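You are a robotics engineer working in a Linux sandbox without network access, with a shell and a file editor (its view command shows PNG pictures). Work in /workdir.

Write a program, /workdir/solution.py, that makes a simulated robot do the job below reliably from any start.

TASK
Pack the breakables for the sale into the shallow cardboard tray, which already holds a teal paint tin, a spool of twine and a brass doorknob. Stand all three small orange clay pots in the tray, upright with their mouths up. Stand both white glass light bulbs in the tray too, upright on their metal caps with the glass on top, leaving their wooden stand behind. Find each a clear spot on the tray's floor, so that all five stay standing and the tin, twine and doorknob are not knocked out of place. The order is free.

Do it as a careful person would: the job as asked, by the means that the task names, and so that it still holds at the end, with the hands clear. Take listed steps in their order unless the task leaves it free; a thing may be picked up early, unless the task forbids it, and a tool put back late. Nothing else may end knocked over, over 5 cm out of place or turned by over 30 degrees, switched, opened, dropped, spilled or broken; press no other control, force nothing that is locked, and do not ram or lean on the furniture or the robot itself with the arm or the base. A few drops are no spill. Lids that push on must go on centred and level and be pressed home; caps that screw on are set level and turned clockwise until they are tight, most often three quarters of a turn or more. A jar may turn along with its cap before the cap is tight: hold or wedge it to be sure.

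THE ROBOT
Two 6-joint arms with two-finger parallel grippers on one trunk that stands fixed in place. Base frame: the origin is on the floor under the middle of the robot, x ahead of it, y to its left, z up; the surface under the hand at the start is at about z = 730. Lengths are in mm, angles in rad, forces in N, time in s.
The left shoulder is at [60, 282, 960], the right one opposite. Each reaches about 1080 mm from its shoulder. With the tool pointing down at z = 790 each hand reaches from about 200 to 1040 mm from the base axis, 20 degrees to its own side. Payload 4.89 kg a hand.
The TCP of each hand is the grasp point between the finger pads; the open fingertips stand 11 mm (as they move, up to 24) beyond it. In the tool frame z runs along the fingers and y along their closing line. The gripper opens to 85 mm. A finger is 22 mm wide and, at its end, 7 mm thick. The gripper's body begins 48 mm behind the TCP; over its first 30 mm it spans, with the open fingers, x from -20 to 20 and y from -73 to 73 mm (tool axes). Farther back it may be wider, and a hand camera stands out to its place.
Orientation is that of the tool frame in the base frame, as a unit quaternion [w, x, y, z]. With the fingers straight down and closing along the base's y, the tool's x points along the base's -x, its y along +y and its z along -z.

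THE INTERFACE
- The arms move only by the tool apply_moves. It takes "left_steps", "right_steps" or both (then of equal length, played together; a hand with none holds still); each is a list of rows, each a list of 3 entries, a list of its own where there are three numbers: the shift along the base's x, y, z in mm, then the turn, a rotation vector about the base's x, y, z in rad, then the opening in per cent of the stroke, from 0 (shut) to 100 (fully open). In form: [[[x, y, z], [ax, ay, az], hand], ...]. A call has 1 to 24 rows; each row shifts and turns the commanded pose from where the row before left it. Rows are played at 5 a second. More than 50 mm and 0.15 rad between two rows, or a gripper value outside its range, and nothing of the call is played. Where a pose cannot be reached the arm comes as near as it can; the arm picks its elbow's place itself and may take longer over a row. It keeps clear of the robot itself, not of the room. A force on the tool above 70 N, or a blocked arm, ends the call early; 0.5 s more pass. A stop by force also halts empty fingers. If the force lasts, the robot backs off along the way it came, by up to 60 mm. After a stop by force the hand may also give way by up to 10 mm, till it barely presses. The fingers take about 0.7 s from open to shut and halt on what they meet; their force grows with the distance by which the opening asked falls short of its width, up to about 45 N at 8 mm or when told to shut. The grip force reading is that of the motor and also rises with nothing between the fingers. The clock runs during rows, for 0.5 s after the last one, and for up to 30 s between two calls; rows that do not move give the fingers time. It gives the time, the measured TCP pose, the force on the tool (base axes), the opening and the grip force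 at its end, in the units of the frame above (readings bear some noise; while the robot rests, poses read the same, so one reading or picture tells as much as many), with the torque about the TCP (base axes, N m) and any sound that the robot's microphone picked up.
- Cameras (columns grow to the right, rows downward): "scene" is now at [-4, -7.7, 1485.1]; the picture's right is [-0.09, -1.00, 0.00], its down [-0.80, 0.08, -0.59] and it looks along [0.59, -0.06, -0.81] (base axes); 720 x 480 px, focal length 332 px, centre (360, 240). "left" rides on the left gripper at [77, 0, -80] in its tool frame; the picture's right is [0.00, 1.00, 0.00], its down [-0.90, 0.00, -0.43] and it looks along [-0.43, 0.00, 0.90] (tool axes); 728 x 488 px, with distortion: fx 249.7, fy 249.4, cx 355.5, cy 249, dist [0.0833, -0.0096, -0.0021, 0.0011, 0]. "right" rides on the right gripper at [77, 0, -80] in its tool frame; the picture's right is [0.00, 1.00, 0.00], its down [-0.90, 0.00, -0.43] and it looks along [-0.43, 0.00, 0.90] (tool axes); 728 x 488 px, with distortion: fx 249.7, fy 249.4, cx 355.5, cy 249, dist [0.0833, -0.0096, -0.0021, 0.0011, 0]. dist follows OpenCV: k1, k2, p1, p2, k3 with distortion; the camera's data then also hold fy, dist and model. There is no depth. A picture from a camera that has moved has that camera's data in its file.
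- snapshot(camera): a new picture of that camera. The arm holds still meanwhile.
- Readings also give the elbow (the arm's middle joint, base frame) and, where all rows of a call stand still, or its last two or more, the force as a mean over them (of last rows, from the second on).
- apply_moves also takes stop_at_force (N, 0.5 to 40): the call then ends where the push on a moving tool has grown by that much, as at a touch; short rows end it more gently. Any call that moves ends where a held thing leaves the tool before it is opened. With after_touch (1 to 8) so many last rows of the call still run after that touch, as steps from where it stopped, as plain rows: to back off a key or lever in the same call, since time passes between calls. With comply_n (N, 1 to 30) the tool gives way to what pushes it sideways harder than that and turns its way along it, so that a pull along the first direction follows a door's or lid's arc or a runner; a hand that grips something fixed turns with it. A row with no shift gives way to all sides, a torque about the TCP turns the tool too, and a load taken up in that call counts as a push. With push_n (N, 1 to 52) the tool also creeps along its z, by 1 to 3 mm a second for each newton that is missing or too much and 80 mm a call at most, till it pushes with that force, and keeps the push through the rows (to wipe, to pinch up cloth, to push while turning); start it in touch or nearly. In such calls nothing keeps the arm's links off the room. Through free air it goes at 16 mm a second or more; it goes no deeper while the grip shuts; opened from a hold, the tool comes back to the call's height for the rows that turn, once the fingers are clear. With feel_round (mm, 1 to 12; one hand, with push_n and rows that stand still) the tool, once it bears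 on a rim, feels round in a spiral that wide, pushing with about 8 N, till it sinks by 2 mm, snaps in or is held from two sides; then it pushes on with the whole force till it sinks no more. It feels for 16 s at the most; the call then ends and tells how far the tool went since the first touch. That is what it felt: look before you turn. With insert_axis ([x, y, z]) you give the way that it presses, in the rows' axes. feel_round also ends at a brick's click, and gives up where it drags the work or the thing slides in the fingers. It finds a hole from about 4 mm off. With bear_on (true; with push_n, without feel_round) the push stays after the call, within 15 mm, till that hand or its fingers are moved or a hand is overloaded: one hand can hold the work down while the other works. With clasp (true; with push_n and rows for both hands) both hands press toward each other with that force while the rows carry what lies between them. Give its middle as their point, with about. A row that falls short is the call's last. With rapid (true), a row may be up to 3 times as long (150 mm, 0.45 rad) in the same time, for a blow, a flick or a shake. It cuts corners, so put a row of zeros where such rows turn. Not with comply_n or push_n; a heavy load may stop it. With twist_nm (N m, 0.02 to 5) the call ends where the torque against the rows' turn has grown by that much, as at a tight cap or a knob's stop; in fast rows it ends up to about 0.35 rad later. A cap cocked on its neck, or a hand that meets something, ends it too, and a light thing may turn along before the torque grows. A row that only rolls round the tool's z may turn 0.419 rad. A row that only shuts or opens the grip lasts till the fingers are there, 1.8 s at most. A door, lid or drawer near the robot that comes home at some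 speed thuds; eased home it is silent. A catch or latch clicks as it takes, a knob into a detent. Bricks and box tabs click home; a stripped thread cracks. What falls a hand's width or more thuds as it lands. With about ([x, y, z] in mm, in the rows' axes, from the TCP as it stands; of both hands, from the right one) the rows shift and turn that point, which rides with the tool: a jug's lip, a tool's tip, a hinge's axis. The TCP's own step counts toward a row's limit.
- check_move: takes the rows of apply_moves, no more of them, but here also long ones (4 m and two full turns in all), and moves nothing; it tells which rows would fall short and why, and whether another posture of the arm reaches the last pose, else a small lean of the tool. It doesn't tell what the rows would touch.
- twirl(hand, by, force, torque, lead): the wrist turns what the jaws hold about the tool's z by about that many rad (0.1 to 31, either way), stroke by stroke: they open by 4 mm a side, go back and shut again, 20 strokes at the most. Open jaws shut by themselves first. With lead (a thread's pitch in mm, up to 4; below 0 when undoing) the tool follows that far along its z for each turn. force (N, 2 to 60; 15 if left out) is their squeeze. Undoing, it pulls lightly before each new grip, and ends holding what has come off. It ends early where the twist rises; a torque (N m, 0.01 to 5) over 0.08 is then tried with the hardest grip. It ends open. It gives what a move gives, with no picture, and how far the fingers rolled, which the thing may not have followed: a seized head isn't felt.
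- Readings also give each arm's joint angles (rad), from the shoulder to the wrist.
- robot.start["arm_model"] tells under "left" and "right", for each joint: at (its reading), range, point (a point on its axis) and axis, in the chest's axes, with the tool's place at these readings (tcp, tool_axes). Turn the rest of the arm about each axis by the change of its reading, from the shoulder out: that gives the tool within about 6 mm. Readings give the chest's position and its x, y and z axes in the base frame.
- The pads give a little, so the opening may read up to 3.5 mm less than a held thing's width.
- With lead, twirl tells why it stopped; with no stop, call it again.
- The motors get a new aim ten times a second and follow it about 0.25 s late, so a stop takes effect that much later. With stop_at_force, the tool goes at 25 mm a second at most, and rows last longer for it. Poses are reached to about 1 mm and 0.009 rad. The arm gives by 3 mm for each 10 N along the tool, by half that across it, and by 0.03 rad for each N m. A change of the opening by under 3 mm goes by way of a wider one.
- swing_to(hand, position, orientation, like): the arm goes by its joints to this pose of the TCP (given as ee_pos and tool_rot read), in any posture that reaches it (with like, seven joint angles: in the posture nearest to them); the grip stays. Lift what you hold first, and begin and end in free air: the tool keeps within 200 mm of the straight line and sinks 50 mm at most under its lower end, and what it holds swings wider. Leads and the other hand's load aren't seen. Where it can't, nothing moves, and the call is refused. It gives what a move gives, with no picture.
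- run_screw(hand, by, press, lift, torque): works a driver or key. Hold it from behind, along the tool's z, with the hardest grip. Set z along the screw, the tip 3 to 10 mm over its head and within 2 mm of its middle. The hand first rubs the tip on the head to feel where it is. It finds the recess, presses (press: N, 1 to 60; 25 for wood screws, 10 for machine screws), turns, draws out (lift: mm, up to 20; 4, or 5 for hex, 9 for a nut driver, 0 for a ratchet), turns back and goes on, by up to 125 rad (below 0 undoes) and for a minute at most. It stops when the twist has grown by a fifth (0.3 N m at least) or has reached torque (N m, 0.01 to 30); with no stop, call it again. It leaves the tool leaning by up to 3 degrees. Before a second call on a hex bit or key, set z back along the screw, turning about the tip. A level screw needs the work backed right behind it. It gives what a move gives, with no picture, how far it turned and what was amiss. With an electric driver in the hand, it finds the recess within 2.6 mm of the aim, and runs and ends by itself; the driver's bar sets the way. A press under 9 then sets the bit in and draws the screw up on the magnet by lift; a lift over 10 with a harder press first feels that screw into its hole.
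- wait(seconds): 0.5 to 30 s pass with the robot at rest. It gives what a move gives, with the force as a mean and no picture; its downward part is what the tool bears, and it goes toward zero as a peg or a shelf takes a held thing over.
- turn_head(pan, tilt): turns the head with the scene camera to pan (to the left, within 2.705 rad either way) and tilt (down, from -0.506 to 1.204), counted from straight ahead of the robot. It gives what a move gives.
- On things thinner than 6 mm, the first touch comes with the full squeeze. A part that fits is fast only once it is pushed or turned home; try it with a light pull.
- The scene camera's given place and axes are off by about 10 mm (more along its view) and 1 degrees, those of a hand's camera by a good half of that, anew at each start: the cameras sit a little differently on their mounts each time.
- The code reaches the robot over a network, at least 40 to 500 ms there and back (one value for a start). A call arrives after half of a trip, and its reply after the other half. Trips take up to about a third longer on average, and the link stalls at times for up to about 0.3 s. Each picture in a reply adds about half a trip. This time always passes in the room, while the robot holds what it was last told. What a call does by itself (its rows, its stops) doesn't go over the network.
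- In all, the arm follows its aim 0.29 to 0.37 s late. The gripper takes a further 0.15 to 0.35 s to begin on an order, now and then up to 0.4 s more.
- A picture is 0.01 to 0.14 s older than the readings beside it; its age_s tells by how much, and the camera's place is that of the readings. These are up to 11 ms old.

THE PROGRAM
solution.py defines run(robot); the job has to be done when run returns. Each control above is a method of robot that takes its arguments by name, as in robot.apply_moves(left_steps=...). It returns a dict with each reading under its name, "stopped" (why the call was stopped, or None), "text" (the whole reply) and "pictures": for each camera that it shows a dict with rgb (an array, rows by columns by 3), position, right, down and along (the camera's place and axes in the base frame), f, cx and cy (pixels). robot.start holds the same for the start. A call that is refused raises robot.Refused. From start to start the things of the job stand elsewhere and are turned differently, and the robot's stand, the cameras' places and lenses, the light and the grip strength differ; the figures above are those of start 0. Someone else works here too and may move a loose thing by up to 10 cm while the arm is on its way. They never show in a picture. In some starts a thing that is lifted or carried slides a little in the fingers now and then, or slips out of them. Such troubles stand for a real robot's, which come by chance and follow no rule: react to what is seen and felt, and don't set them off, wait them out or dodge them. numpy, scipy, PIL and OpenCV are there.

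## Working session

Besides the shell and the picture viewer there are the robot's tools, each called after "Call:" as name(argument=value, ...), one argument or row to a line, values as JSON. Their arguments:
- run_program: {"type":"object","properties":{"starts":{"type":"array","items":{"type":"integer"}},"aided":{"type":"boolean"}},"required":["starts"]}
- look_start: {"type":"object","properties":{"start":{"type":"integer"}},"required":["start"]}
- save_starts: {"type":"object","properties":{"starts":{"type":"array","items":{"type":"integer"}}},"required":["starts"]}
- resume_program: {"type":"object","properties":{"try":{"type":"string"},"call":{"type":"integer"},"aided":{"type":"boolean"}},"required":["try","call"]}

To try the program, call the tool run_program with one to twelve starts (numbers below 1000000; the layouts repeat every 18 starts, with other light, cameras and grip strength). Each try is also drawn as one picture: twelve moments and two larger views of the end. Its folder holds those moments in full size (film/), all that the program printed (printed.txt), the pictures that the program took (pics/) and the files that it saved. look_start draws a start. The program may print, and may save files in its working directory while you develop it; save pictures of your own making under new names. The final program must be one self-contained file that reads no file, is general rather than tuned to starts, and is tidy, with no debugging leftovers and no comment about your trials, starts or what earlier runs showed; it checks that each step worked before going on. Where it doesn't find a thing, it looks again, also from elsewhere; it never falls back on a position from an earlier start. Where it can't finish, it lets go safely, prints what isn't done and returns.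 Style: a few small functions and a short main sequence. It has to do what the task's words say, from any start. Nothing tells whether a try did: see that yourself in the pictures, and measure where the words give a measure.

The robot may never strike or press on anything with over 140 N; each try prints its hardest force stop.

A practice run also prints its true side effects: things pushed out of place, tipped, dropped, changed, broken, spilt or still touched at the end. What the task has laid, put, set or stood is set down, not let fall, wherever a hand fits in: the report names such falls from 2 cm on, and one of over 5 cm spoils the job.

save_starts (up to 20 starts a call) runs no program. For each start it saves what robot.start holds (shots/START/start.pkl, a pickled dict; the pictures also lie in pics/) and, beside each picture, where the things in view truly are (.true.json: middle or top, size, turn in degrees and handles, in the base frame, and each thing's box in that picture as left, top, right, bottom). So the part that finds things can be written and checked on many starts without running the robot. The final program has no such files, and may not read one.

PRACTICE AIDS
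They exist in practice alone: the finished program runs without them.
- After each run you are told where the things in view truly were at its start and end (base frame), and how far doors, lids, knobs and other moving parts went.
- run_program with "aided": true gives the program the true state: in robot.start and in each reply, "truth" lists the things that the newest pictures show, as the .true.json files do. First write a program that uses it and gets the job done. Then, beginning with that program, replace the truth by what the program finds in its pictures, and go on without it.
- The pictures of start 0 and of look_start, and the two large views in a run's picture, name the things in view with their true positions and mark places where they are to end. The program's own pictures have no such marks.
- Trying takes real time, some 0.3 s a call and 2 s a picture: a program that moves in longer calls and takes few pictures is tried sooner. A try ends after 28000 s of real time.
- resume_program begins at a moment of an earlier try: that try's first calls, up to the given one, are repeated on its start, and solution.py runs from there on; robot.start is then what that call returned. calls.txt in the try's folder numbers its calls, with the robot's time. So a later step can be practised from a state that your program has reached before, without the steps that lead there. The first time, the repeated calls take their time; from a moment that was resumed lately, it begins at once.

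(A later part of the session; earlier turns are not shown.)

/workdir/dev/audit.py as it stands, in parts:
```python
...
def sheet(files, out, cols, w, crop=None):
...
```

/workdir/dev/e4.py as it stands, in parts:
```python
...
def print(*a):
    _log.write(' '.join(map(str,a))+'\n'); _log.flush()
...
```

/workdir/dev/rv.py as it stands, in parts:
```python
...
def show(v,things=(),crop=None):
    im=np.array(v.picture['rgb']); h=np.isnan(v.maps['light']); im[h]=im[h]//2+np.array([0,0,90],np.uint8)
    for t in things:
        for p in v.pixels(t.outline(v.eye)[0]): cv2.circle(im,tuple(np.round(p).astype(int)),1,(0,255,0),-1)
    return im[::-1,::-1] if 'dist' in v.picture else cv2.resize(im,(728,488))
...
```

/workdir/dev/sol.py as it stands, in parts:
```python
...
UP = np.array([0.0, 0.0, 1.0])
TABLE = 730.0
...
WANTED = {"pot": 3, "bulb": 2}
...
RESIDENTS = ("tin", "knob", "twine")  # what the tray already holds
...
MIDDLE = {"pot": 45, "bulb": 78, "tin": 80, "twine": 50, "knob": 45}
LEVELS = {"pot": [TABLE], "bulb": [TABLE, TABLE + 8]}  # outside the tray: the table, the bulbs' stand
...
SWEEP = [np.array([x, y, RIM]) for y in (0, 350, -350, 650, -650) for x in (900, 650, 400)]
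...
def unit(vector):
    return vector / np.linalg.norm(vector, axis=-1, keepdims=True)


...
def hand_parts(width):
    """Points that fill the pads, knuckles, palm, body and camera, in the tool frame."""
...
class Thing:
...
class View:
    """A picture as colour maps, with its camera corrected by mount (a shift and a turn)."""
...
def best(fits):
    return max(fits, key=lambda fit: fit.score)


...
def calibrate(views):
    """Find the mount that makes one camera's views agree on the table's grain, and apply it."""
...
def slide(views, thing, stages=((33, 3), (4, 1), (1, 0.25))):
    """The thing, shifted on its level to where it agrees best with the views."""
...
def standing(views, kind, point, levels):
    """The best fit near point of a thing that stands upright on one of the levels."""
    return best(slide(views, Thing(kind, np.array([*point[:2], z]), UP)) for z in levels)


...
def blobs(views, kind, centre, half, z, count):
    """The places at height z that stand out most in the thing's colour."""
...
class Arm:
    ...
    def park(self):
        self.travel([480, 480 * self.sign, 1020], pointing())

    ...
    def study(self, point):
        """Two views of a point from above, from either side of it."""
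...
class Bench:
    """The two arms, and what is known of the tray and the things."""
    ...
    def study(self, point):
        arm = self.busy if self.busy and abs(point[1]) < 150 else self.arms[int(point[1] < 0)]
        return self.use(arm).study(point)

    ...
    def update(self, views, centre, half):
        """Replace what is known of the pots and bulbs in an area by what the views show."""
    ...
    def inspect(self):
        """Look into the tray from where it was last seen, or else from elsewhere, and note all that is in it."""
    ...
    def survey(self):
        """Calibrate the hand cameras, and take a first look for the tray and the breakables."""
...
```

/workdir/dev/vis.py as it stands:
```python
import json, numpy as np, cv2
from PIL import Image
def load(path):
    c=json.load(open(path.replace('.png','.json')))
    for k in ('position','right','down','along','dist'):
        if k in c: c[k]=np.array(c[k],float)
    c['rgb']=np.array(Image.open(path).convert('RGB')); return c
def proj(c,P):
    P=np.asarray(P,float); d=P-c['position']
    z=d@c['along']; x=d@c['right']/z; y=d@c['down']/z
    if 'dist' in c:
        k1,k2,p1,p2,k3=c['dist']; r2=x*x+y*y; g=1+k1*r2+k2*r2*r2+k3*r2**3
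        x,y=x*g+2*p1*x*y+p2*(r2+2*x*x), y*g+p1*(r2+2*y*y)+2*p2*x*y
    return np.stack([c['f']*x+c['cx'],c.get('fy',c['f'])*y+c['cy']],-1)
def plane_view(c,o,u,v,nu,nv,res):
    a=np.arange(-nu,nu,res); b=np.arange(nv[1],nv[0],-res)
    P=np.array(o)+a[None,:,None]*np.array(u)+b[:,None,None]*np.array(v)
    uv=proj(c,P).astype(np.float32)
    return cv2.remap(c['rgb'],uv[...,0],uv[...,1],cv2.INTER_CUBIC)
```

View /tmp/e.png

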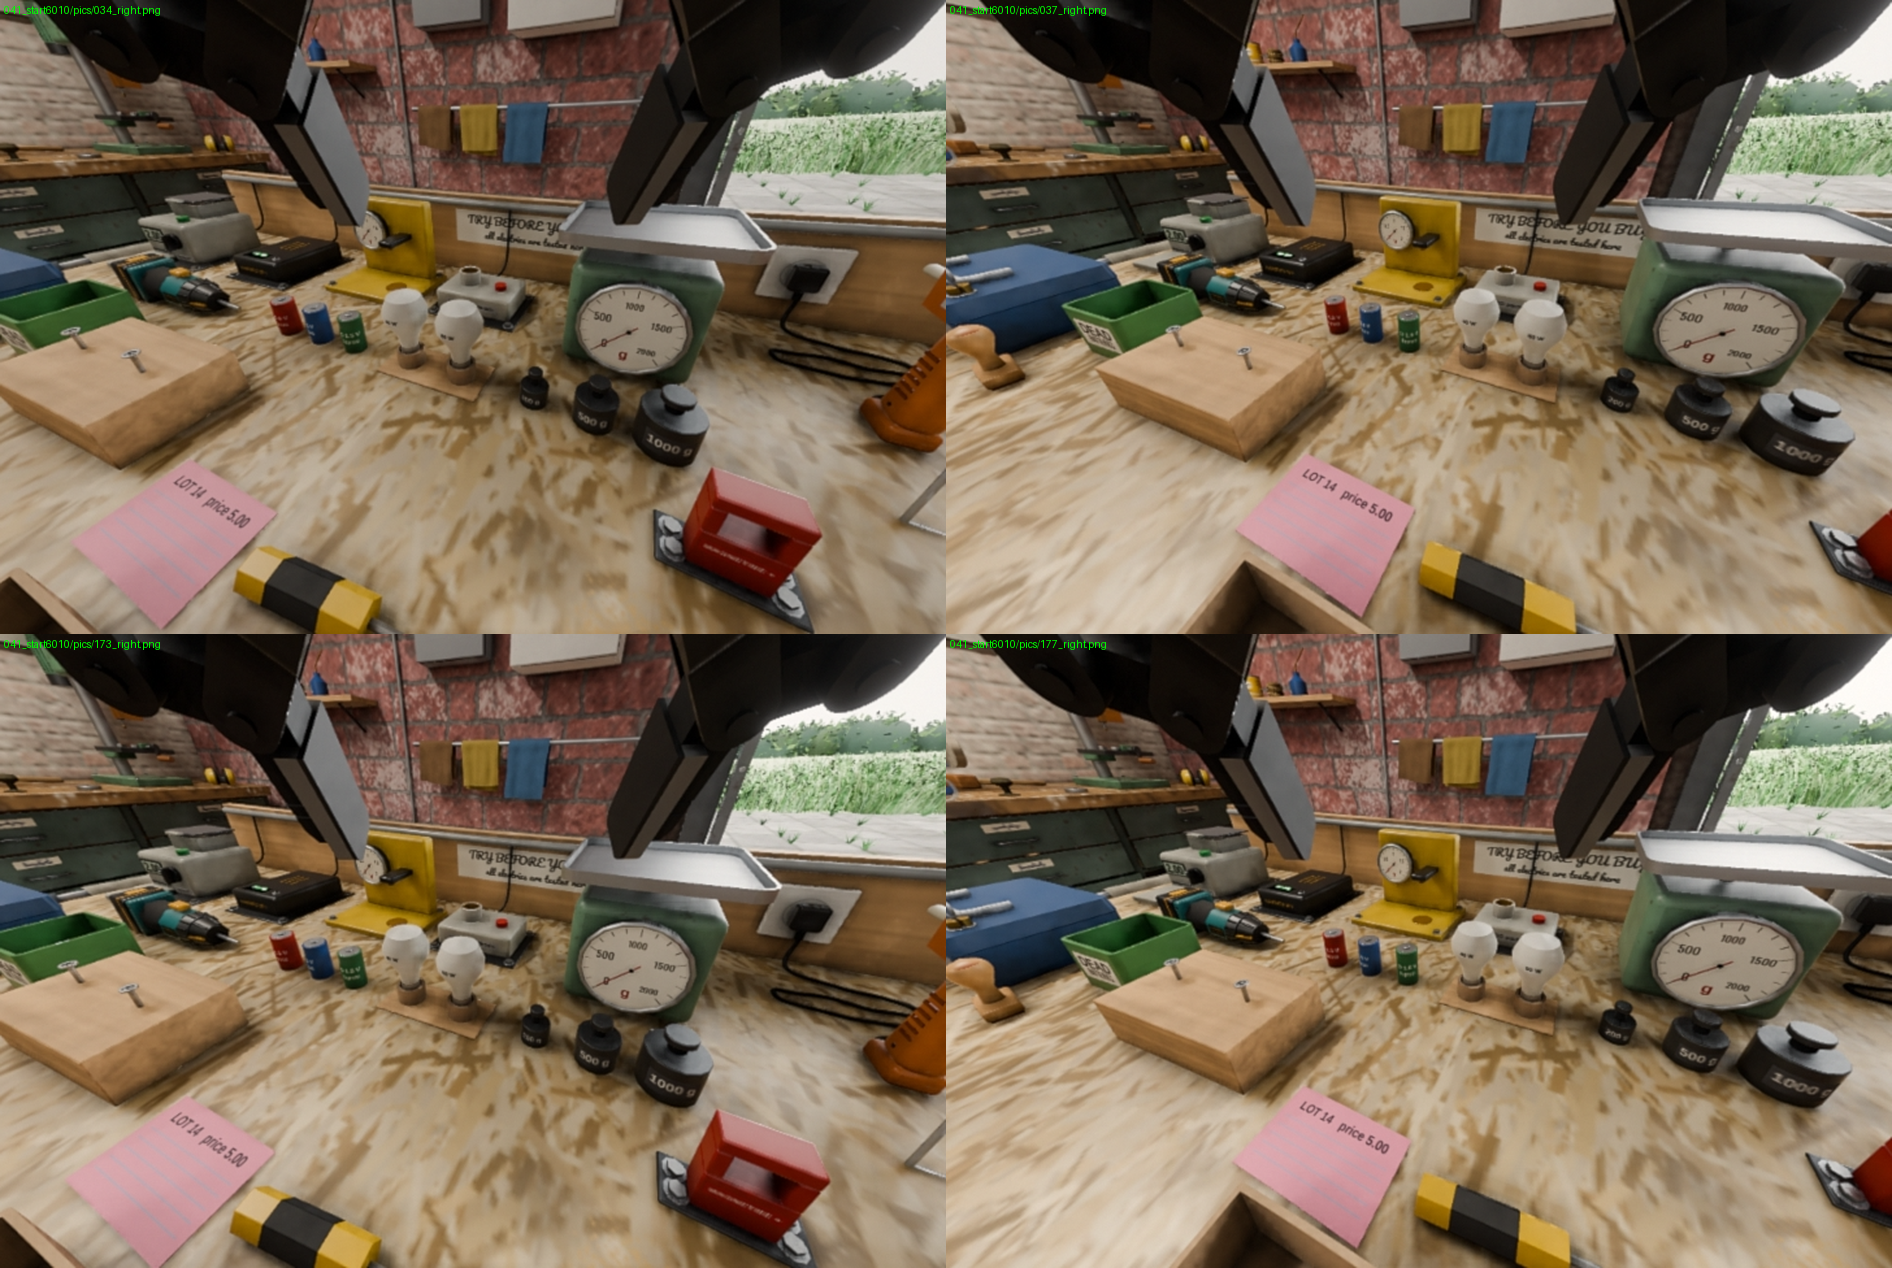

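```bash
cd /workdir; cat dev/rv.py; echo ------; cat dev/t_margin.py; nproc
```

```text
import sys,time,pickle,os,glob,json; sys.path.insert(0,'/workdir/dev')
import sol; from sol import *
from vis import load
from PIL import Image
sol.LOG=lambda *a: None
np.set_printoptions(precision=2, suppress=True, linewidth=220)
NM={'pot':'clay pot','bulb':'light bulb','tin':'enamel tin','twine':'twine spool','knob':'brass doorknob'}
class Fake:
    def __init__(s,m): s.m=m; s.start=m['read']
    def apply_moves(s,**k): return dict(s.m['read'],stopped=None)
    def snapshot(s,camera): return {'pictures':{camera:load(s.m['file'])}}
def meta(d):
    M=json.load(open(d+'/meta.json'))
    files=[f for f in sorted(glob.glob(d+'/pics/*.png'),key=lambda f:int(os.path.basename(f).split('_')[0])) if not os.path.basename(f).startswith('000_')]
    for m,f in zip(M,files[-len(M):]): m['file']=f
    return M
def view(m,mounts={}):
    if m['cam']=='scene': return View(load(m['file']))
    a=Arm(Fake(m),m['cam']); a.mount=mounts.get(m['cam'],np.zeros(6)); return a.look()
def mounts(d):
    f=d+'/mounts.pkl'
    if not os.path.exists(f):
        M=meta(d); pickle.dump({c:calibrate([view(m) for m in M if m['cam']==c][:len(SURVEY)]) for c in ('left','right')},open(f,'wb'))
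    return pickle.load(open(f,'rb'))
def true(m,kind): return [o for o in m['truth'] or [] if o['name']==NM[kind] and 'centre' in o]
def show(v,things=(),crop=None):
    im=np.array(v.picture['rgb']); h=np.isnan(v.maps['light']); im[h]=im[h]//2+np.array([0,0,90],np.uint8)
    for t in things:
        for p in v.pixels(t.outline(v.eye)[0]): cv2.circle(im,tuple(np.round(p).astype(int)),1,(0,255,0),-1)
    return im[::-1,::-1] if 'dist' in v.picture else cv2.resize(im,(728,488))
def sheet(ims,cols,out='/workdir/v.png',scale=1):
    ims=[cv2.resize(i,None,fx=scale,fy=scale,interpolation=cv2.INTER_AREA) for i in ims]; ims+=[ims[0]*0]*(-len(ims)%cols)
    Image.fromarray(np.vstack([np.hstack(ims[i:i+cols]) for i in range(0,len(ims),cols)])).save(out)
------
from rv import *
for d in sys.argv[1:]:
    M=meta(d); mo=mounts(d); R={k:[] for k in NM}; TS=[]
    for a,b in zip(M[7:],M[8:]):
        c=a['cam']; tr=[o for o in b['truth'] or [] if 'tray' in o['name'] and 'centre' in o]
        if c!=b['cam'] or b['n']-a['n']>4 or not tr: continue
        pa,pb=(np.array(m['read'][c+'_ee_pos']) for m in (a,b)); tc=np.array([*tr[0]['centre'][:2],RIM])
        if pa[2]<1000 or abs(np.linalg.norm(pa-pb)-160)>8 or np.linalg.norm((pa+pb)[:2]/2-tc[:2]-[62,0])>25: continue
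        V=[view(a,mo),view(b,mo)]
        rough=find_tray(V,tc,200,3,range(-45,46,3)); t=find_tray(V,rough.centre,6,1,rough.yaw+np.arange(-2,2.1,0.5)); TS.append((t.score,np.linalg.norm(t.centre-tc)))
        for k in NM:
            T=[np.array(o['centre']) for o in true(b,k)]; z=FLOOR+MIDDLE[k]
            P=blobs(V,k,tc,TRAY if k in RESIDENTS else np.array([150,220]),z,4 if k in RESIDENTS else 12)
            F=[standing(V,k,p,[FLOOR] if t.outside(p)<0 else LEVELS.get(k,[FLOOR])) for p in P]
            good=[max([(f.score,np.linalg.norm((f.foot-x)[:2])) for f in F if np.linalg.norm((f.foot-x)[:2])<12],default=(0,99)) for x in T if t.outside(x)<0]
            bad=max([f.score for f in F if all(np.linalg.norm((f.foot-x)[:2])>=12 for x in T)],default=0)
            R[k].append((min([g[0] for g in good],default=1),bad,max([g[1] for g in good],default=0)))
    print(d[-11:],len(TS),'tray %.2f e%.0f'%(min(s for s,_ in TS),max(e for _,e in TS)),*['| %s %.2f/%.2f e%.0f'%(k,np.min(v,0)[0],np.max(v,0)[1],np.max(v,0)[2]) for k,v in R.items()],flush=True)
2
```

```bash
cd /workdir/dev; cat > t_bulb.py <<'EOF'
from rv import *
C = np.column_stack([[0,1,0], unit(np.array([-0.9,0,-0.43])), unit(np.array([-0.43,0,0.9]))])
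def pview(f, mount=np.zeros(6), width=85):
    p = load(f)
    turn = np.column_stack([p[k] for k in ('right','down','along')]) @ C.T
    place = np.array(p['position']) - turn @ [77,0,-80]
    parts = [(part - part.mean(0)) * 1.25 + part.mean(0) for part in hand_parts(width)[:4]]
    return View(p, mount, [place + part @ turn.T for part in parts])
def files(d):
    return [f for f in sorted(glob.glob(d+'/pics/*.png')) if not os.path.basename(f).startswith('000_')]
def mnts(d):
    f = '/tmp/mounts_%s.pkl' % os.path.basename(d)
    if not os.path.exists(f):
        F = files(d)
        pickle.dump({'left': calibrate([pview(x) for x in F[:3]]), 'right': calibrate([pview(x) for x in F[3:6]])}, open(f,'wb'))
    return pickle.load(open(f,'rb'))
def fits(V, centre, half):
    P = blobs(V, 'bulb', centre, half, TABLE + MIDDLE['bulb'], 12)
    F = sorted((standing(V, 'bulb', p, LEVELS['bulb']) for p in P), key=lambda f: -f.score)
    out = []
    for f in F:
        if all(np.linalg.norm((f.foot - o.foot)[:2]) > 40 for o in out): out.append(f)
    return out
if __name__ == '__main__':
    for d in sorted(sum((glob.glob('/workdir/runs/%s' % p) for p in sys.argv[1:]), [])):
        F = files(d); mo = mnts(d)
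        V = [pview(f, mo['right']) for f in F[9:11]]
        print(os.path.basename(d), os.path.basename(F[9]), *['%.2f %s' % (f.score, f.foot.round()) for f in fits(V, SWEEP[0], np.array([190, 230]))[:4]], flush=True)
EOF
(python t_bulb.py '04[01]_*' > /tmp/b1.txt &  python t_bulb.py '03[23]_*' > /tmp/b2.txt; wait); cat /tmp/b1.txt /tmp/b2.txt
```

```text
040_start6000 034_right.png 0.95 [952.  23. 738.] 0.86 [950. -58. 738.] 0.42 [1030. -216.  738.] 0.32 [966. 216. 738.]
040_start6001 034_right.png 0.97 [900.  68. 738.] 0.92 [902. -10. 738.] 0.42 [ 989. -231.  730.] 0.39 [ 973. -176.  738.]
040_start6002 034_right.png 0.95 [898. 118. 738.] 0.86 [900.  38. 738.] 0.41 [ 973. -126.  738.] 0.37 [1023.   45.  730.]
040_start6003 035_right.png 0.97 [899.  71. 738.] 0.90 [901.  -8. 738.] 0.42 [ 988. -228.  730.] 0.40 [ 972. -174.  738.]
040_start6004 033_right.png 0.94 [948.  19. 738.] 0.86 [947. -61. 738.] 0.42 [1026. -219.  738.] 0.35 [776. -70. 730.]
040_start6005 034_right.png 0.96 [900.  19. 738.] 0.93 [902. -61. 738.] 0.42 [ 978. -220.  738.] 0.33 [899. 235. 730.]
040_start6006 034_right.png 0.96 [900.  18. 738.] 0.96 [900. -62. 738.] 0.45 [ 974. -219.  738.] 0.36 [734.   8. 738.]
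040_start6007 034_right.png 0.99 [850.  71. 738.] 0.95 [852.  -9. 738.] 0.41 [852. 258. 738.] 0.39 [ 936. -171.  730.]
040_start6008 033_left.png 0.63 [959. 123. 738.] 0.58 [954.  37. 738.] 0.46 [ 978. -205.  730.] 0.43 [ 799. -265.  730.]
041_start6009 034_right.png 0.97 [951.  68. 738.] 0.90 [951. -11. 738.] 0.42 [1033. -168.  738.] 0.39 [972. 258. 738.]
041_start6010 034_right.png 0.93 [999.  70. 738.] 0.66 [1006.   -9.  738.] 0.46 [714.  95. 738.] 0.43 [1083. -168.  738.]
041_start6011 034_left.png 0.93 [956.  54. 738.] 0.85 [956. 134. 738.] 0.42 [ 980. -168.  730.] 0.35 [759.  69. 730.]
041_start6012 034_right.png 0.97 [900.  70. 738.] 0.89 [901. -10. 738.] 0.45 [ 898. -264.  730.] 0.44 [ 979. -227.  738.]
041_start6013 034_right.png 0.97 [901.  20. 738.] 0.93 [902. -60. 738.] 0.41 [ 978. -218.  738.] 0.35 [742.   4. 738.]
041_start6014 035_right.png 0.94 [901.  18. 738.] 0.92 [902. -62. 738.] 0.41 [ 978. -220.  738.] 0.36 [734.   7. 730.]
041_start6015 034_right.png 0.96 [898.  70. 738.] 0.89 [900.  -8. 738.] 0.38 [ 970. -173.  738.] 0.35 [ 895. -263.  730.]
041_start6016 033_right.png 0.96 [898.  20. 738.] 0.88 [901. -59. 738.] 0.43 [ 976. -217.  738.] 0.33 [929. 212. 738.]
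041_start6017 033_right.png 0.98 [898.  68. 738.] 0.90 [900. -11. 738.] 0.44 [ 987. -230.  730.] 0.38 [ 971. -175.  738.]
032_start5004 033_right.png 0.97 [898.  70. 738.] 0.88 [899.  -9. 738.] 0.42 [ 984. -230.  730.] 0.40 [ 984. -172.  730.]
032_start5005 035_right.png 0.96 [902.  20. 738.] 0.94 [902. -61. 738.] 0.41 [ 981. -219.  738.] 0.33 [786.  83. 730.]
032_start5006 034_right.png 0.95 [900.  20. 738.] 0.92 [901. -59. 738.] 0.43 [ 980. -218.  738.] 0.36 [732.   9. 738.]
032_start5007 033_right.png 0.98 [900.  68. 738.] 0.92 [900. -10. 738.] 0.44 [ 986. -173.  730.] 0.42 [ 987. -231.  730.]
032_start5008 033_right.png 0.95 [902.  20. 738.] 0.90 [903. -60. 738.] 0.42 [ 976. -218.  738.] 0.33 [723.  21. 730.]
032_start5009 034_right.png 0.98 [898.  68. 738.] 0.92 [900. -10. 738.] 0.44 [ 987. -230.  730.] 0.40 [ 972. -174.  738.]
032_start5010 034_right.png 0.92 [950.  22. 738.] 0.81 [948. -60. 738.] 0.41 [1029. -217.  738.] 0.33 [731. 228. 738.]
032_start5011 033_right.png 0.97 [900.  68. 738.] 0.90 [902. -11. 738.] 0.44 [ 988. -232.  730.] 0.42 [ 986. -174.  730.]
032_start5012 033_right.png 0.93 [899. 121. 738.] 0.87 [901.  42. 738.] 0.45 [ 988. -179.  730.] 0.40 [ 982. -125.  730.]
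033_start5013 033_right.png 0.98 [900.  70. 738.] 0.89 [902.  -9. 738.] 0.47 [ 990. -230.  730.] 0.40 [ 973. -173.  738.]
033_start5014 034_right.png 0.94 [950.  21. 738.] 0.86 [947. -60. 738.] 0.38 [1025. -223.  730.] 0.36 [751. -60. 738.]
033_start5015 034_right.png 0.96 [901.  19. 738.] 0.91 [903. -61. 738.] 0.43 [ 978. -218.  738.] 0.33 [ 785. -168.  738.]
033_start5016 034_right.png 0.95 [900.  18. 738.] 0.94 [902. -62. 738.] 0.43 [ 978. -220.  738.] 0.33 [724.  19. 730.]
033_start5017 034_right.png 0.97 [852.  70. 738.] 0.92 [852.  -9. 738.] 0.46 [852. 254. 738.] 0.40 [ 936. -173.  730.]
033_start5018 034_left.png 0.96 [953.  37. 730.] 0.92 [953. 117. 730.] 0.39 [ 948. -151.  738.] 0.38 [777.  97. 738.]
033_start5019 034_right.png 0.95 [949.  70. 738.] 0.86 [949.  -9. 738.] 0.40 [1052.  -30.  738.] 0.40 [1018. -173.  738.]
033_start5020 033_right.png 0.94 [1002.   68.  738.] 0.78 [1002.  -12.  738.] 0.42 [1081. -170.  738.] 0.42 [720.  90. 738.]
033_start5021 034_right.png 0.96 [950. 119. 738.] 0.88 [951.  38. 738.] 0.42 [1024. -126.  738.] 0.40 [1070.   49.  730.]
```

```bash
cd /workdir/dev; cat > t_bulb2.py <<'EOF'
from t_bulb import *
d = '/workdir/runs/041_start6010'
F = files(d); mo = mnts(d)
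T = np.array([[1000, 70], [1000, -10]])
ims = []
pairs = [(F[9 + 2 * i], F[10 + 2 * i], SWEEP[i]) for i in range(15)]
pairs.append((d + '/pics/173_right.png', d + '/pics/177_right.png', SWEEP[0]))
for a, b, c in pairs:
    side = a.split('_')[-1][:-4]
    V = [pview(f, mo[side]) for f in (a, b)]
    true = [standing(V, 'bulb', t, LEVELS['bulb']) for t in T]
    false = [f for f in fits(V, c, np.array([190, 230])) if np.linalg.norm(T - f.foot[:2], axis=1).min() > 30][:2]
    print(os.path.basename(a), c[:2], 'true', *['%.2f %s' % (f.score, f.foot.round()) for f in true], 'false', *['%.2f %s' % (f.score, f.foot.round()) for f in false], flush=True)
    if c is SWEEP[0]:
        for v in V:
            m = np.nan_to_num(v.maps['bulb'])[::-1, ::-1]
            ims += [show(v, true)[180:330, 260:490], np.repeat((m * 63).astype(np.uint8)[180:330, 260:490, None], 3, 2)]
sheet(ims, 4, '/tmp/f.png', 2)
EOF
python t_bulb2.py; cat t_fp.py
```

```text
034_right.png [900.   0.] true 0.93 [999.  70. 738.] 0.79 [999. -10. 738.] false 0.46 [714.  95. 738.] 0.43 [1083. -168.  738.]
041_right.png [650.   0.] true 0.43 [1004.   75.  730.] 0.82 [999. -10. 738.] false 0.41 [ 638. -194.  730.] 0.41 [ 862. -180.  738.]
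048_right.png [400.   0.] true 0.00 [962.  32. 730.] 0.00 [962. -48. 730.] false 0.37 [505. 177. 730.] 0.36 [ 552. -249.  730.]
056_left.png [900. 350.] true 0.86 [999.  68. 738.] 0.79 [1000.  -14.  738.] false 0.53 [1125.  124.  738.] 0.47 [988. 344. 730.]
064_left.png [650. 350.] true 0.00 [968.  32. 730.] 0.01 [970. -18. 730.] false 0.48 [764. 564. 730.] 0.45 [730. 171. 738.]
071_left.png [400. 350.] true 0.00 [962.  32. 730.] 0.00 [962. -48. 730.] false 0.40 [572. 556. 730.] 0.31 [519. 498. 730.]
079_right.png [ 900. -350.] true 0.80 [1002.   76.  730.] 0.79 [1000.   -5.  738.] false 0.46 [1013. -518.  730.] 0.45 [1086. -170.  730.]
087_right.png [ 650. -350.] true 0.19 [1000.   78.  730.] 0.11 [973.  28. 738.] false 0.54 [ 632. -160.  730.] 0.44 [ 832. -398.  738.]
094_right.png [ 400. -350.] true 0.00 [962.  32. 730.] 0.00 [962. -48. 730.] false 0.42 [ 521. -431.  738.] 0.37 [ 540. -350.  738.]
102_left.png [900. 650.] true 0.00 [962.  32. 730.] 0.00 [962. -48. 730.] false 0.40 [884. 448. 730.] 0.36 [844. 618. 730.]
109_left.png [650. 650.] true 0.04 [962.  74. 730.] 0.00 [962. -48. 730.] false 0.41 [528. 506. 730.] 0.40 [813. 842. 730.]
116_left.png [400. 650.] true 0.00 [962.  32. 730.] 0.00 [962. -48. 730.] false 0.43 [568. 440. 730.] 0.35 [459. 464. 730.]
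125_right.png [ 900. -650.] true 0.00 [962.  32. 730.] 0.00 [962. -48. 730.] false 0.38 [ 777. -618.  738.] 0.34 [ 963. -570.  730.]
132_right.png [ 650. -650.] true 0.02 [1014.   34.  730.] 0.10 [990. -13. 738.] false 0.38 [ 705. -588.  730.] 0.37 [ 762. -711.  738.]
139_right.png [ 400. -650.] true 0.00 [962.  32. 730.] 0.00 [962. -48. 730.] false 0.37 [ 520. -463.  738.] 0.30 [ 578. -876.  730.]
173_right.png [900.   0.] true 0.93 [1000.   70.  738.] 0.81 [998. -10. 738.] false 0.44 [714.  94. 738.] 0.43 [1084. -168.  738.]
from rv import *
for d in sys.argv[1:]:
    M=meta(d); mo=mounts(d)
    for name,i,c,half in (('tray',7,None,np.array([150,220])),('far',9,np.array([900,0,RIM]),np.array([190,230])),('left',1,np.array([650,500,RIM]),np.array([250,250])),('right',4,np.array([650,-500,RIM]),np.array([250,250]))):
        V=[view(m,mo) for m in M[i:i+2]]; b=M[i+1]
        if c is None: c=np.array([o for o in b['truth'] if 'tray' in o['name'] and 'centre' in o][0]['centre'])
        out=[]
        for k in WANTED:
            T=[np.array(o['centre']) for m in M[:11] for o in true(m,k)]
            F=[tumbled(V,k,p,TABLE) for p in blobs(V,k,c,half,TABLE+MIDDLE[k],6) if all(np.linalg.norm((p-x)[:2])>60 for x in T)]
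            F=[f for f in F if all(np.linalg.norm((f.middle-x)[:2])>50 for x in T)]
            if F: f=best(F); out.append('%s %.2f %s t%.0f'%(k,f.score,f.middle.round(),np.degrees(np.arccos(f.axis[2]))))
        print(d[-11:],name,out,flush=True)
```

View /tmp/f.png

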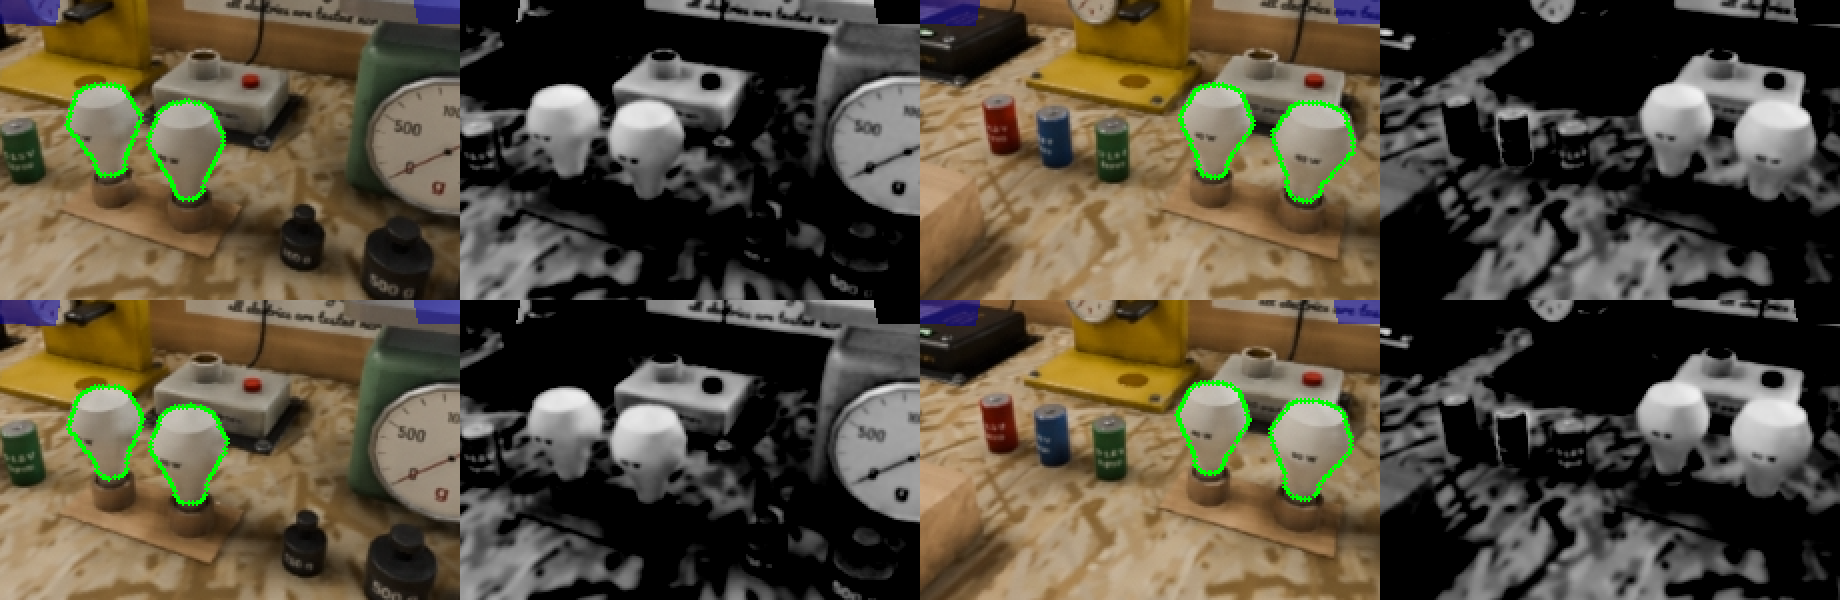

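```bash
cd /workdir/dev; cat > t_bulb3.py <<'EOF'
from t_bulb import *
WIDE = ((33, 3), (21, 3), (4, 1), (1, 0.25))
for d in sorted(sum((glob.glob('/workdir/runs/%s' % p) for p in sys.argv[1:]), [])):
    F = files(d); mo = mnts(d); side = F[9].split('_')[-1][:-4]
    V = [pview(f, mo[side]) for f in F[9:11]]
    P = blobs(V, 'bulb', SWEEP[0], np.array([190, 230]), TABLE + MIDDLE['bulb'], 12)
    fs = sorted(((best(slide(V, Thing('bulb', np.array([*p[:2], z]), UP), WIDE) for z in LEVELS['bulb']), p) for p in P), key=lambda f: -f[0].score)
    out = []
    for f, p in fs:
        if all(np.linalg.norm((f.foot - o.foot)[:2]) > 40 for o, _ in out): out.append((f, p))
    print(os.path.basename(d), side[0], *['%.2f %s seed %.0f |' % (f.score, f.foot.round(), np.abs(P - f.foot)[:, :2].max(1).min()) for f, p in out[:2]], 'false %.2f' % out[2][0].score, flush=True)
EOF
(python t_bulb3.py '04[01]_*' > /tmp/b1.txt &  python t_bulb3.py '03[23]_*' > /tmp/b2.txt; wait); cat /tmp/b1.txt /tmp/b2.txt; grep -n "slide(\|standing(\|SWEEP" sol.py
```

```text
040_start6000 r 0.95 [952.  23. 738.] seed 28 | 0.86 [950. -58. 738.] seed 30 | false 0.42
040_start6001 r 0.97 [900.  68. 738.] seed 28 | 0.92 [902. -10. 738.] seed 22 | false 0.42
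040_start6002 r 0.95 [898. 118. 738.] seed 30 | 0.86 [900.  38. 738.] seed 20 | false 0.41
040_start6003 r 0.97 [899.  71. 738.] seed 29 | 0.90 [901.  -8. 738.] seed 19 | false 0.42
040_start6004 r 0.94 [948.  19. 738.] seed 32 | 0.86 [947. -61. 738.] seed 29 | false 0.42
040_start6005 r 0.96 [900.  19. 738.] seed 24 | 0.93 [902. -61. 738.] seed 22 | false 0.42
040_start6006 r 0.96 [900.  18. 738.] seed 24 | 0.96 [900. -62. 738.] seed 20 | false 0.45
040_start6007 r 0.99 [850.  71. 738.] seed 22 | 0.95 [852.  -9. 738.] seed 16 | false 0.41
040_start6008 l 0.94 [949.  40. 738.] seed 31 | 0.88 [950. 120. 738.] seed 26 | false 0.44
041_start6009 r 0.97 [951.  68. 738.] seed 33 | 0.90 [951. -11. 738.] seed 29 | false 0.41
041_start6010 r 0.93 [999.  69. 738.] seed 37 | 0.79 [999. -10. 738.] seed 45 | false 0.46
041_start6011 l 0.95 [949.  40. 738.] seed 31 | 0.89 [949. 119. 738.] seed 27 | false 0.42
041_start6012 r 0.97 [900.  70. 738.] seed 28 | 0.89 [901. -10. 738.] seed 23 | false 0.45
041_start6013 r 0.97 [901.  20. 738.] seed 23 | 0.93 [902. -60. 738.] seed 18 | false 0.41
041_start6014 r 0.94 [901.  18. 738.] seed 27 | 0.92 [902. -62. 738.] seed 22 | false 0.41
041_start6015 r 0.96 [898.  70. 738.] seed 26 | 0.89 [900.  -8. 738.] seed 20 | false 0.39
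041_start6016 r 0.96 [898.  20. 738.] seed 26 | 0.88 [901. -59. 738.] seed 19 | false 0.43
041_start6017 r 0.98 [898.  68. 738.] seed 26 | 0.90 [900. -11. 738.] seed 20 | false 0.44
032_start5004 r 0.97 [898.  70. 738.] seed 26 | 0.88 [899.  -9. 738.] seed 21 | false 0.42
032_start5005 r 0.95 [902.  20. 738.] seed 22 | 0.94 [902. -61. 738.] seed 18 | false 0.41
032_start5006 r 0.95 [900.  20. 738.] seed 24 | 0.92 [901. -59. 738.] seed 19 | false 0.43
032_start5007 r 0.98 [900.  68. 738.] seed 24 | 0.92 [900. -10. 738.] seed 20 | false 0.43
032_start5008 r 0.95 [902.  20. 738.] seed 26 | 0.90 [903. -60. 738.] seed 21 | false 0.42
032_start5009 r 0.98 [898.  68. 738.] seed 26 | 0.92 [900. -10. 738.] seed 20 | false 0.44
032_start5010 r 0.92 [950.  22. 738.] seed 30 | 0.81 [948. -60. 738.] seed 28 | false 0.41
032_start5011 r 0.97 [900.  68. 738.] seed 24 | 0.90 [902. -11. 738.] seed 18 | false 0.44
032_start5012 r 0.93 [899. 121. 738.] seed 29 | 0.87 [901.  41. 738.] seed 19 | false 0.45
033_start5013 r 0.98 [900.  70. 738.] seed 28 | 0.89 [902.  -9. 738.] seed 22 | false 0.47
033_start5014 r 0.94 [950.  21. 738.] seed 30 | 0.86 [947. -60. 738.] seed 33 | false 0.42
033_start5015 r 0.96 [901.  19. 738.] seed 23 | 0.91 [903. -61. 738.] seed 21 | false 0.43
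033_start5016 r 0.95 [900.  18. 738.] seed 24 | 0.94 [902. -62. 738.] seed 22 | false 0.44
033_start5017 r 0.97 [852.  70. 738.] seed 24 | 0.92 [852.  -9. 738.] seed 20 | false 0.46
033_start5018 l 0.96 [949.  40. 738.] seed 23 | 0.92 [949. 120. 738.] seed 19 | false 0.46
033_start5019 r 0.95 [949.  70. 738.] seed 35 | 0.86 [949.  -9. 738.] seed 31 | false 0.40
033_start5020 r 0.96 [998.  66. 738.] seed 42 | 0.81 [998. -12. 738.] seed 42 | false 0.42
033_start5021 r 0.96 [950. 119. 738.] seed 34 | 0.88 [951.  38. 738.] seed 25 | false 0.45
39:SWEEP = [np.array([x, y, RIM]) for y in (0, 350, -350, 650, -650) for x in (900, 650, 400)]
288:def slide(views, thing, stages=((33, 3), (4, 1), (1, 0.25))):
297:def standing(views, kind, point, levels):
299:    return best(slide(views, Thing(kind, np.array([*point[:2], z]), UP)) for z in levels)
324:        fits.append(slide(views, Thing(guess.kind, np.array([*foot[:2], level + height]), axis), ((9, 1.5), (1, 0.5))))
356:    return best(standing(views, kind, point, [FLOOR]) for point in points)
502:            fits = [standing(views, kind, point, self.levels(kind, point)) for point in points]
511:        for point in [self.tray.centre, *SWEEP]:
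524:    def search(self, points=SWEEP):
648:    seen = slide([arm.look()], take.thing, ((14, 2), (2, 0.5)))
684:    return early < 10 or slide([arm.look()], put.thing, ((8, 1),)).score > 0.3
```

```bash
cd /workdir/dev; ls -d ../runs/*/meta.json | wc -l; R="../runs/039_start5013 ../runs/039_start5031 ../runs/039_start5004 ../runs/029_start55 ../runs/030_start43 ../runs/031_start303"; python t_margin.py $R > /tmp/m0.txt 2>&1
sed -i 's/stages=((33, 3), (4, 1), (1, 0.25))/stages=((33, 3), (21, 3), (4, 1), (1, 0.25))/; s/for y in (0, 350, -350, 650, -650) for x/for y in (0, 350, -350, 650, -650, 175, -175) for x/' sol.py; diff sol.py sol_v4.py; awk 'length > 120' sol.py
python t_margin.py $R > /tmp/m1.txt 2>&1; cat /tmp/m0.txt; echo; cat /tmp/m1.txt
```

```text
50
39c39
< SWEEP = [np.array([x, y, RIM]) for y in (0, 350, -350, 650, -650, 175, -175) for x in (900, 650, 400)]
---
> SWEEP = [np.array([x, y, RIM]) for y in (0, 350, -350, 650, -650) for x in (900, 650, 400)]
288c288
< def slide(views, thing, stages=((33, 3), (21, 3), (4, 1), (1, 0.25))):
---
> def slide(views, thing, stages=((33, 3), (4, 1), (1, 0.25))):
9_start5013 6 tray 0.67 e4 | pot 0.76/0.10 e2 | bulb 1.00/0.51 e2 | tin 0.73/0.14 e2 | twine 0.47/0.26 e6 | knob 0.49/0.00 e6
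9_start5031 6 tray 0.69 e1 | pot 0.75/0.08 e2 | bulb 1.00/0.59 e2 | tin 0.75/0.15 e2 | twine 0.42/0.18 e4 | knob 0.55/0.00 e4
9_start5004 6 tray 0.69 e1 | pot 0.76/0.08 e2 | bulb 1.00/0.53 e2 | tin 0.77/0.13 e2 | twine 0.44/0.20 e2 | knob 0.60/0.00 e2
Traceback (most recent call last):
  File "/workdir/dev/t_margin.py", line 3, in <module>
    M=meta(d); mo=mounts(d); R={k:[] for k in NM}; TS=[]
  File "/workdir/dev/rv.py", line 13, in meta
    M=json.load(open(d+'/meta.json'))
                ~~~~^^^^^^^^^^^^^^^^
FileNotFoundError: [Errno 2] No such file or directory: '../runs/029_start55/meta.json'

9_start5013 6 tray 0.67 e4 | pot 0.76/0.12 e2 | bulb 1.00/0.51 e2 | tin 0.73/0.14 e2 | twine 0.47/0.26 e6 | knob 0.49/0.00 e6
9_start5031 6 tray 0.69 e1 | pot 0.75/0.12 e2 | bulb 1.00/0.59 e2 | tin 0.75/0.15 e2 | twine 0.43/0.18 e4 | knob 0.55/0.00 e4
9_start5004 6 tray 0.69 e1 | pot 0.76/0.13 e2 | bulb 1.00/0.53 e2 | tin 0.77/0.13 e2 | twine 0.45/0.20 e2 | knob 0.60/0.00 e2
Traceback (most recent call last):
  File "/workdir/dev/t_margin.py", line 3, in <module>
    M=meta(d); mo=mounts(d); R={k:[] for k in NM}; TS=[]
  File "/workdir/dev/rv.py", line 13, in meta
    M=json.load(open(d+'/meta.json'))
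                ~~~~^^^^^^^^^^^^^^^^
FileNotFoundError: [Errno 2] No such file or directory: '../runs/029_start55/meta.json'
```

```bash
cd /workdir; cp dev/sol.py solution.py; cat >> solution.py <<'EOF'

def run(robot):
    bench = Bench(robot)
    bench.survey()
    bench.inspect()
    bench.touched = set(WANTED)
    for point in SWEEP[15:]:
        bench.things = [t for t in bench.things if t.kind in RESIDENTS]
        bench.update(bench.study(point), point, np.array([190, 230]))
        print(point[:2], bench.busy.side, bench.busy.place.round(), *["%s %.2f %s %.2f" % (t.kind, t.score, t.foot.round(), t.axis[2]) for t in bench.things if t.kind in WANTED])
    bench.busy.park()
EOF
```

```text
(no output)
```

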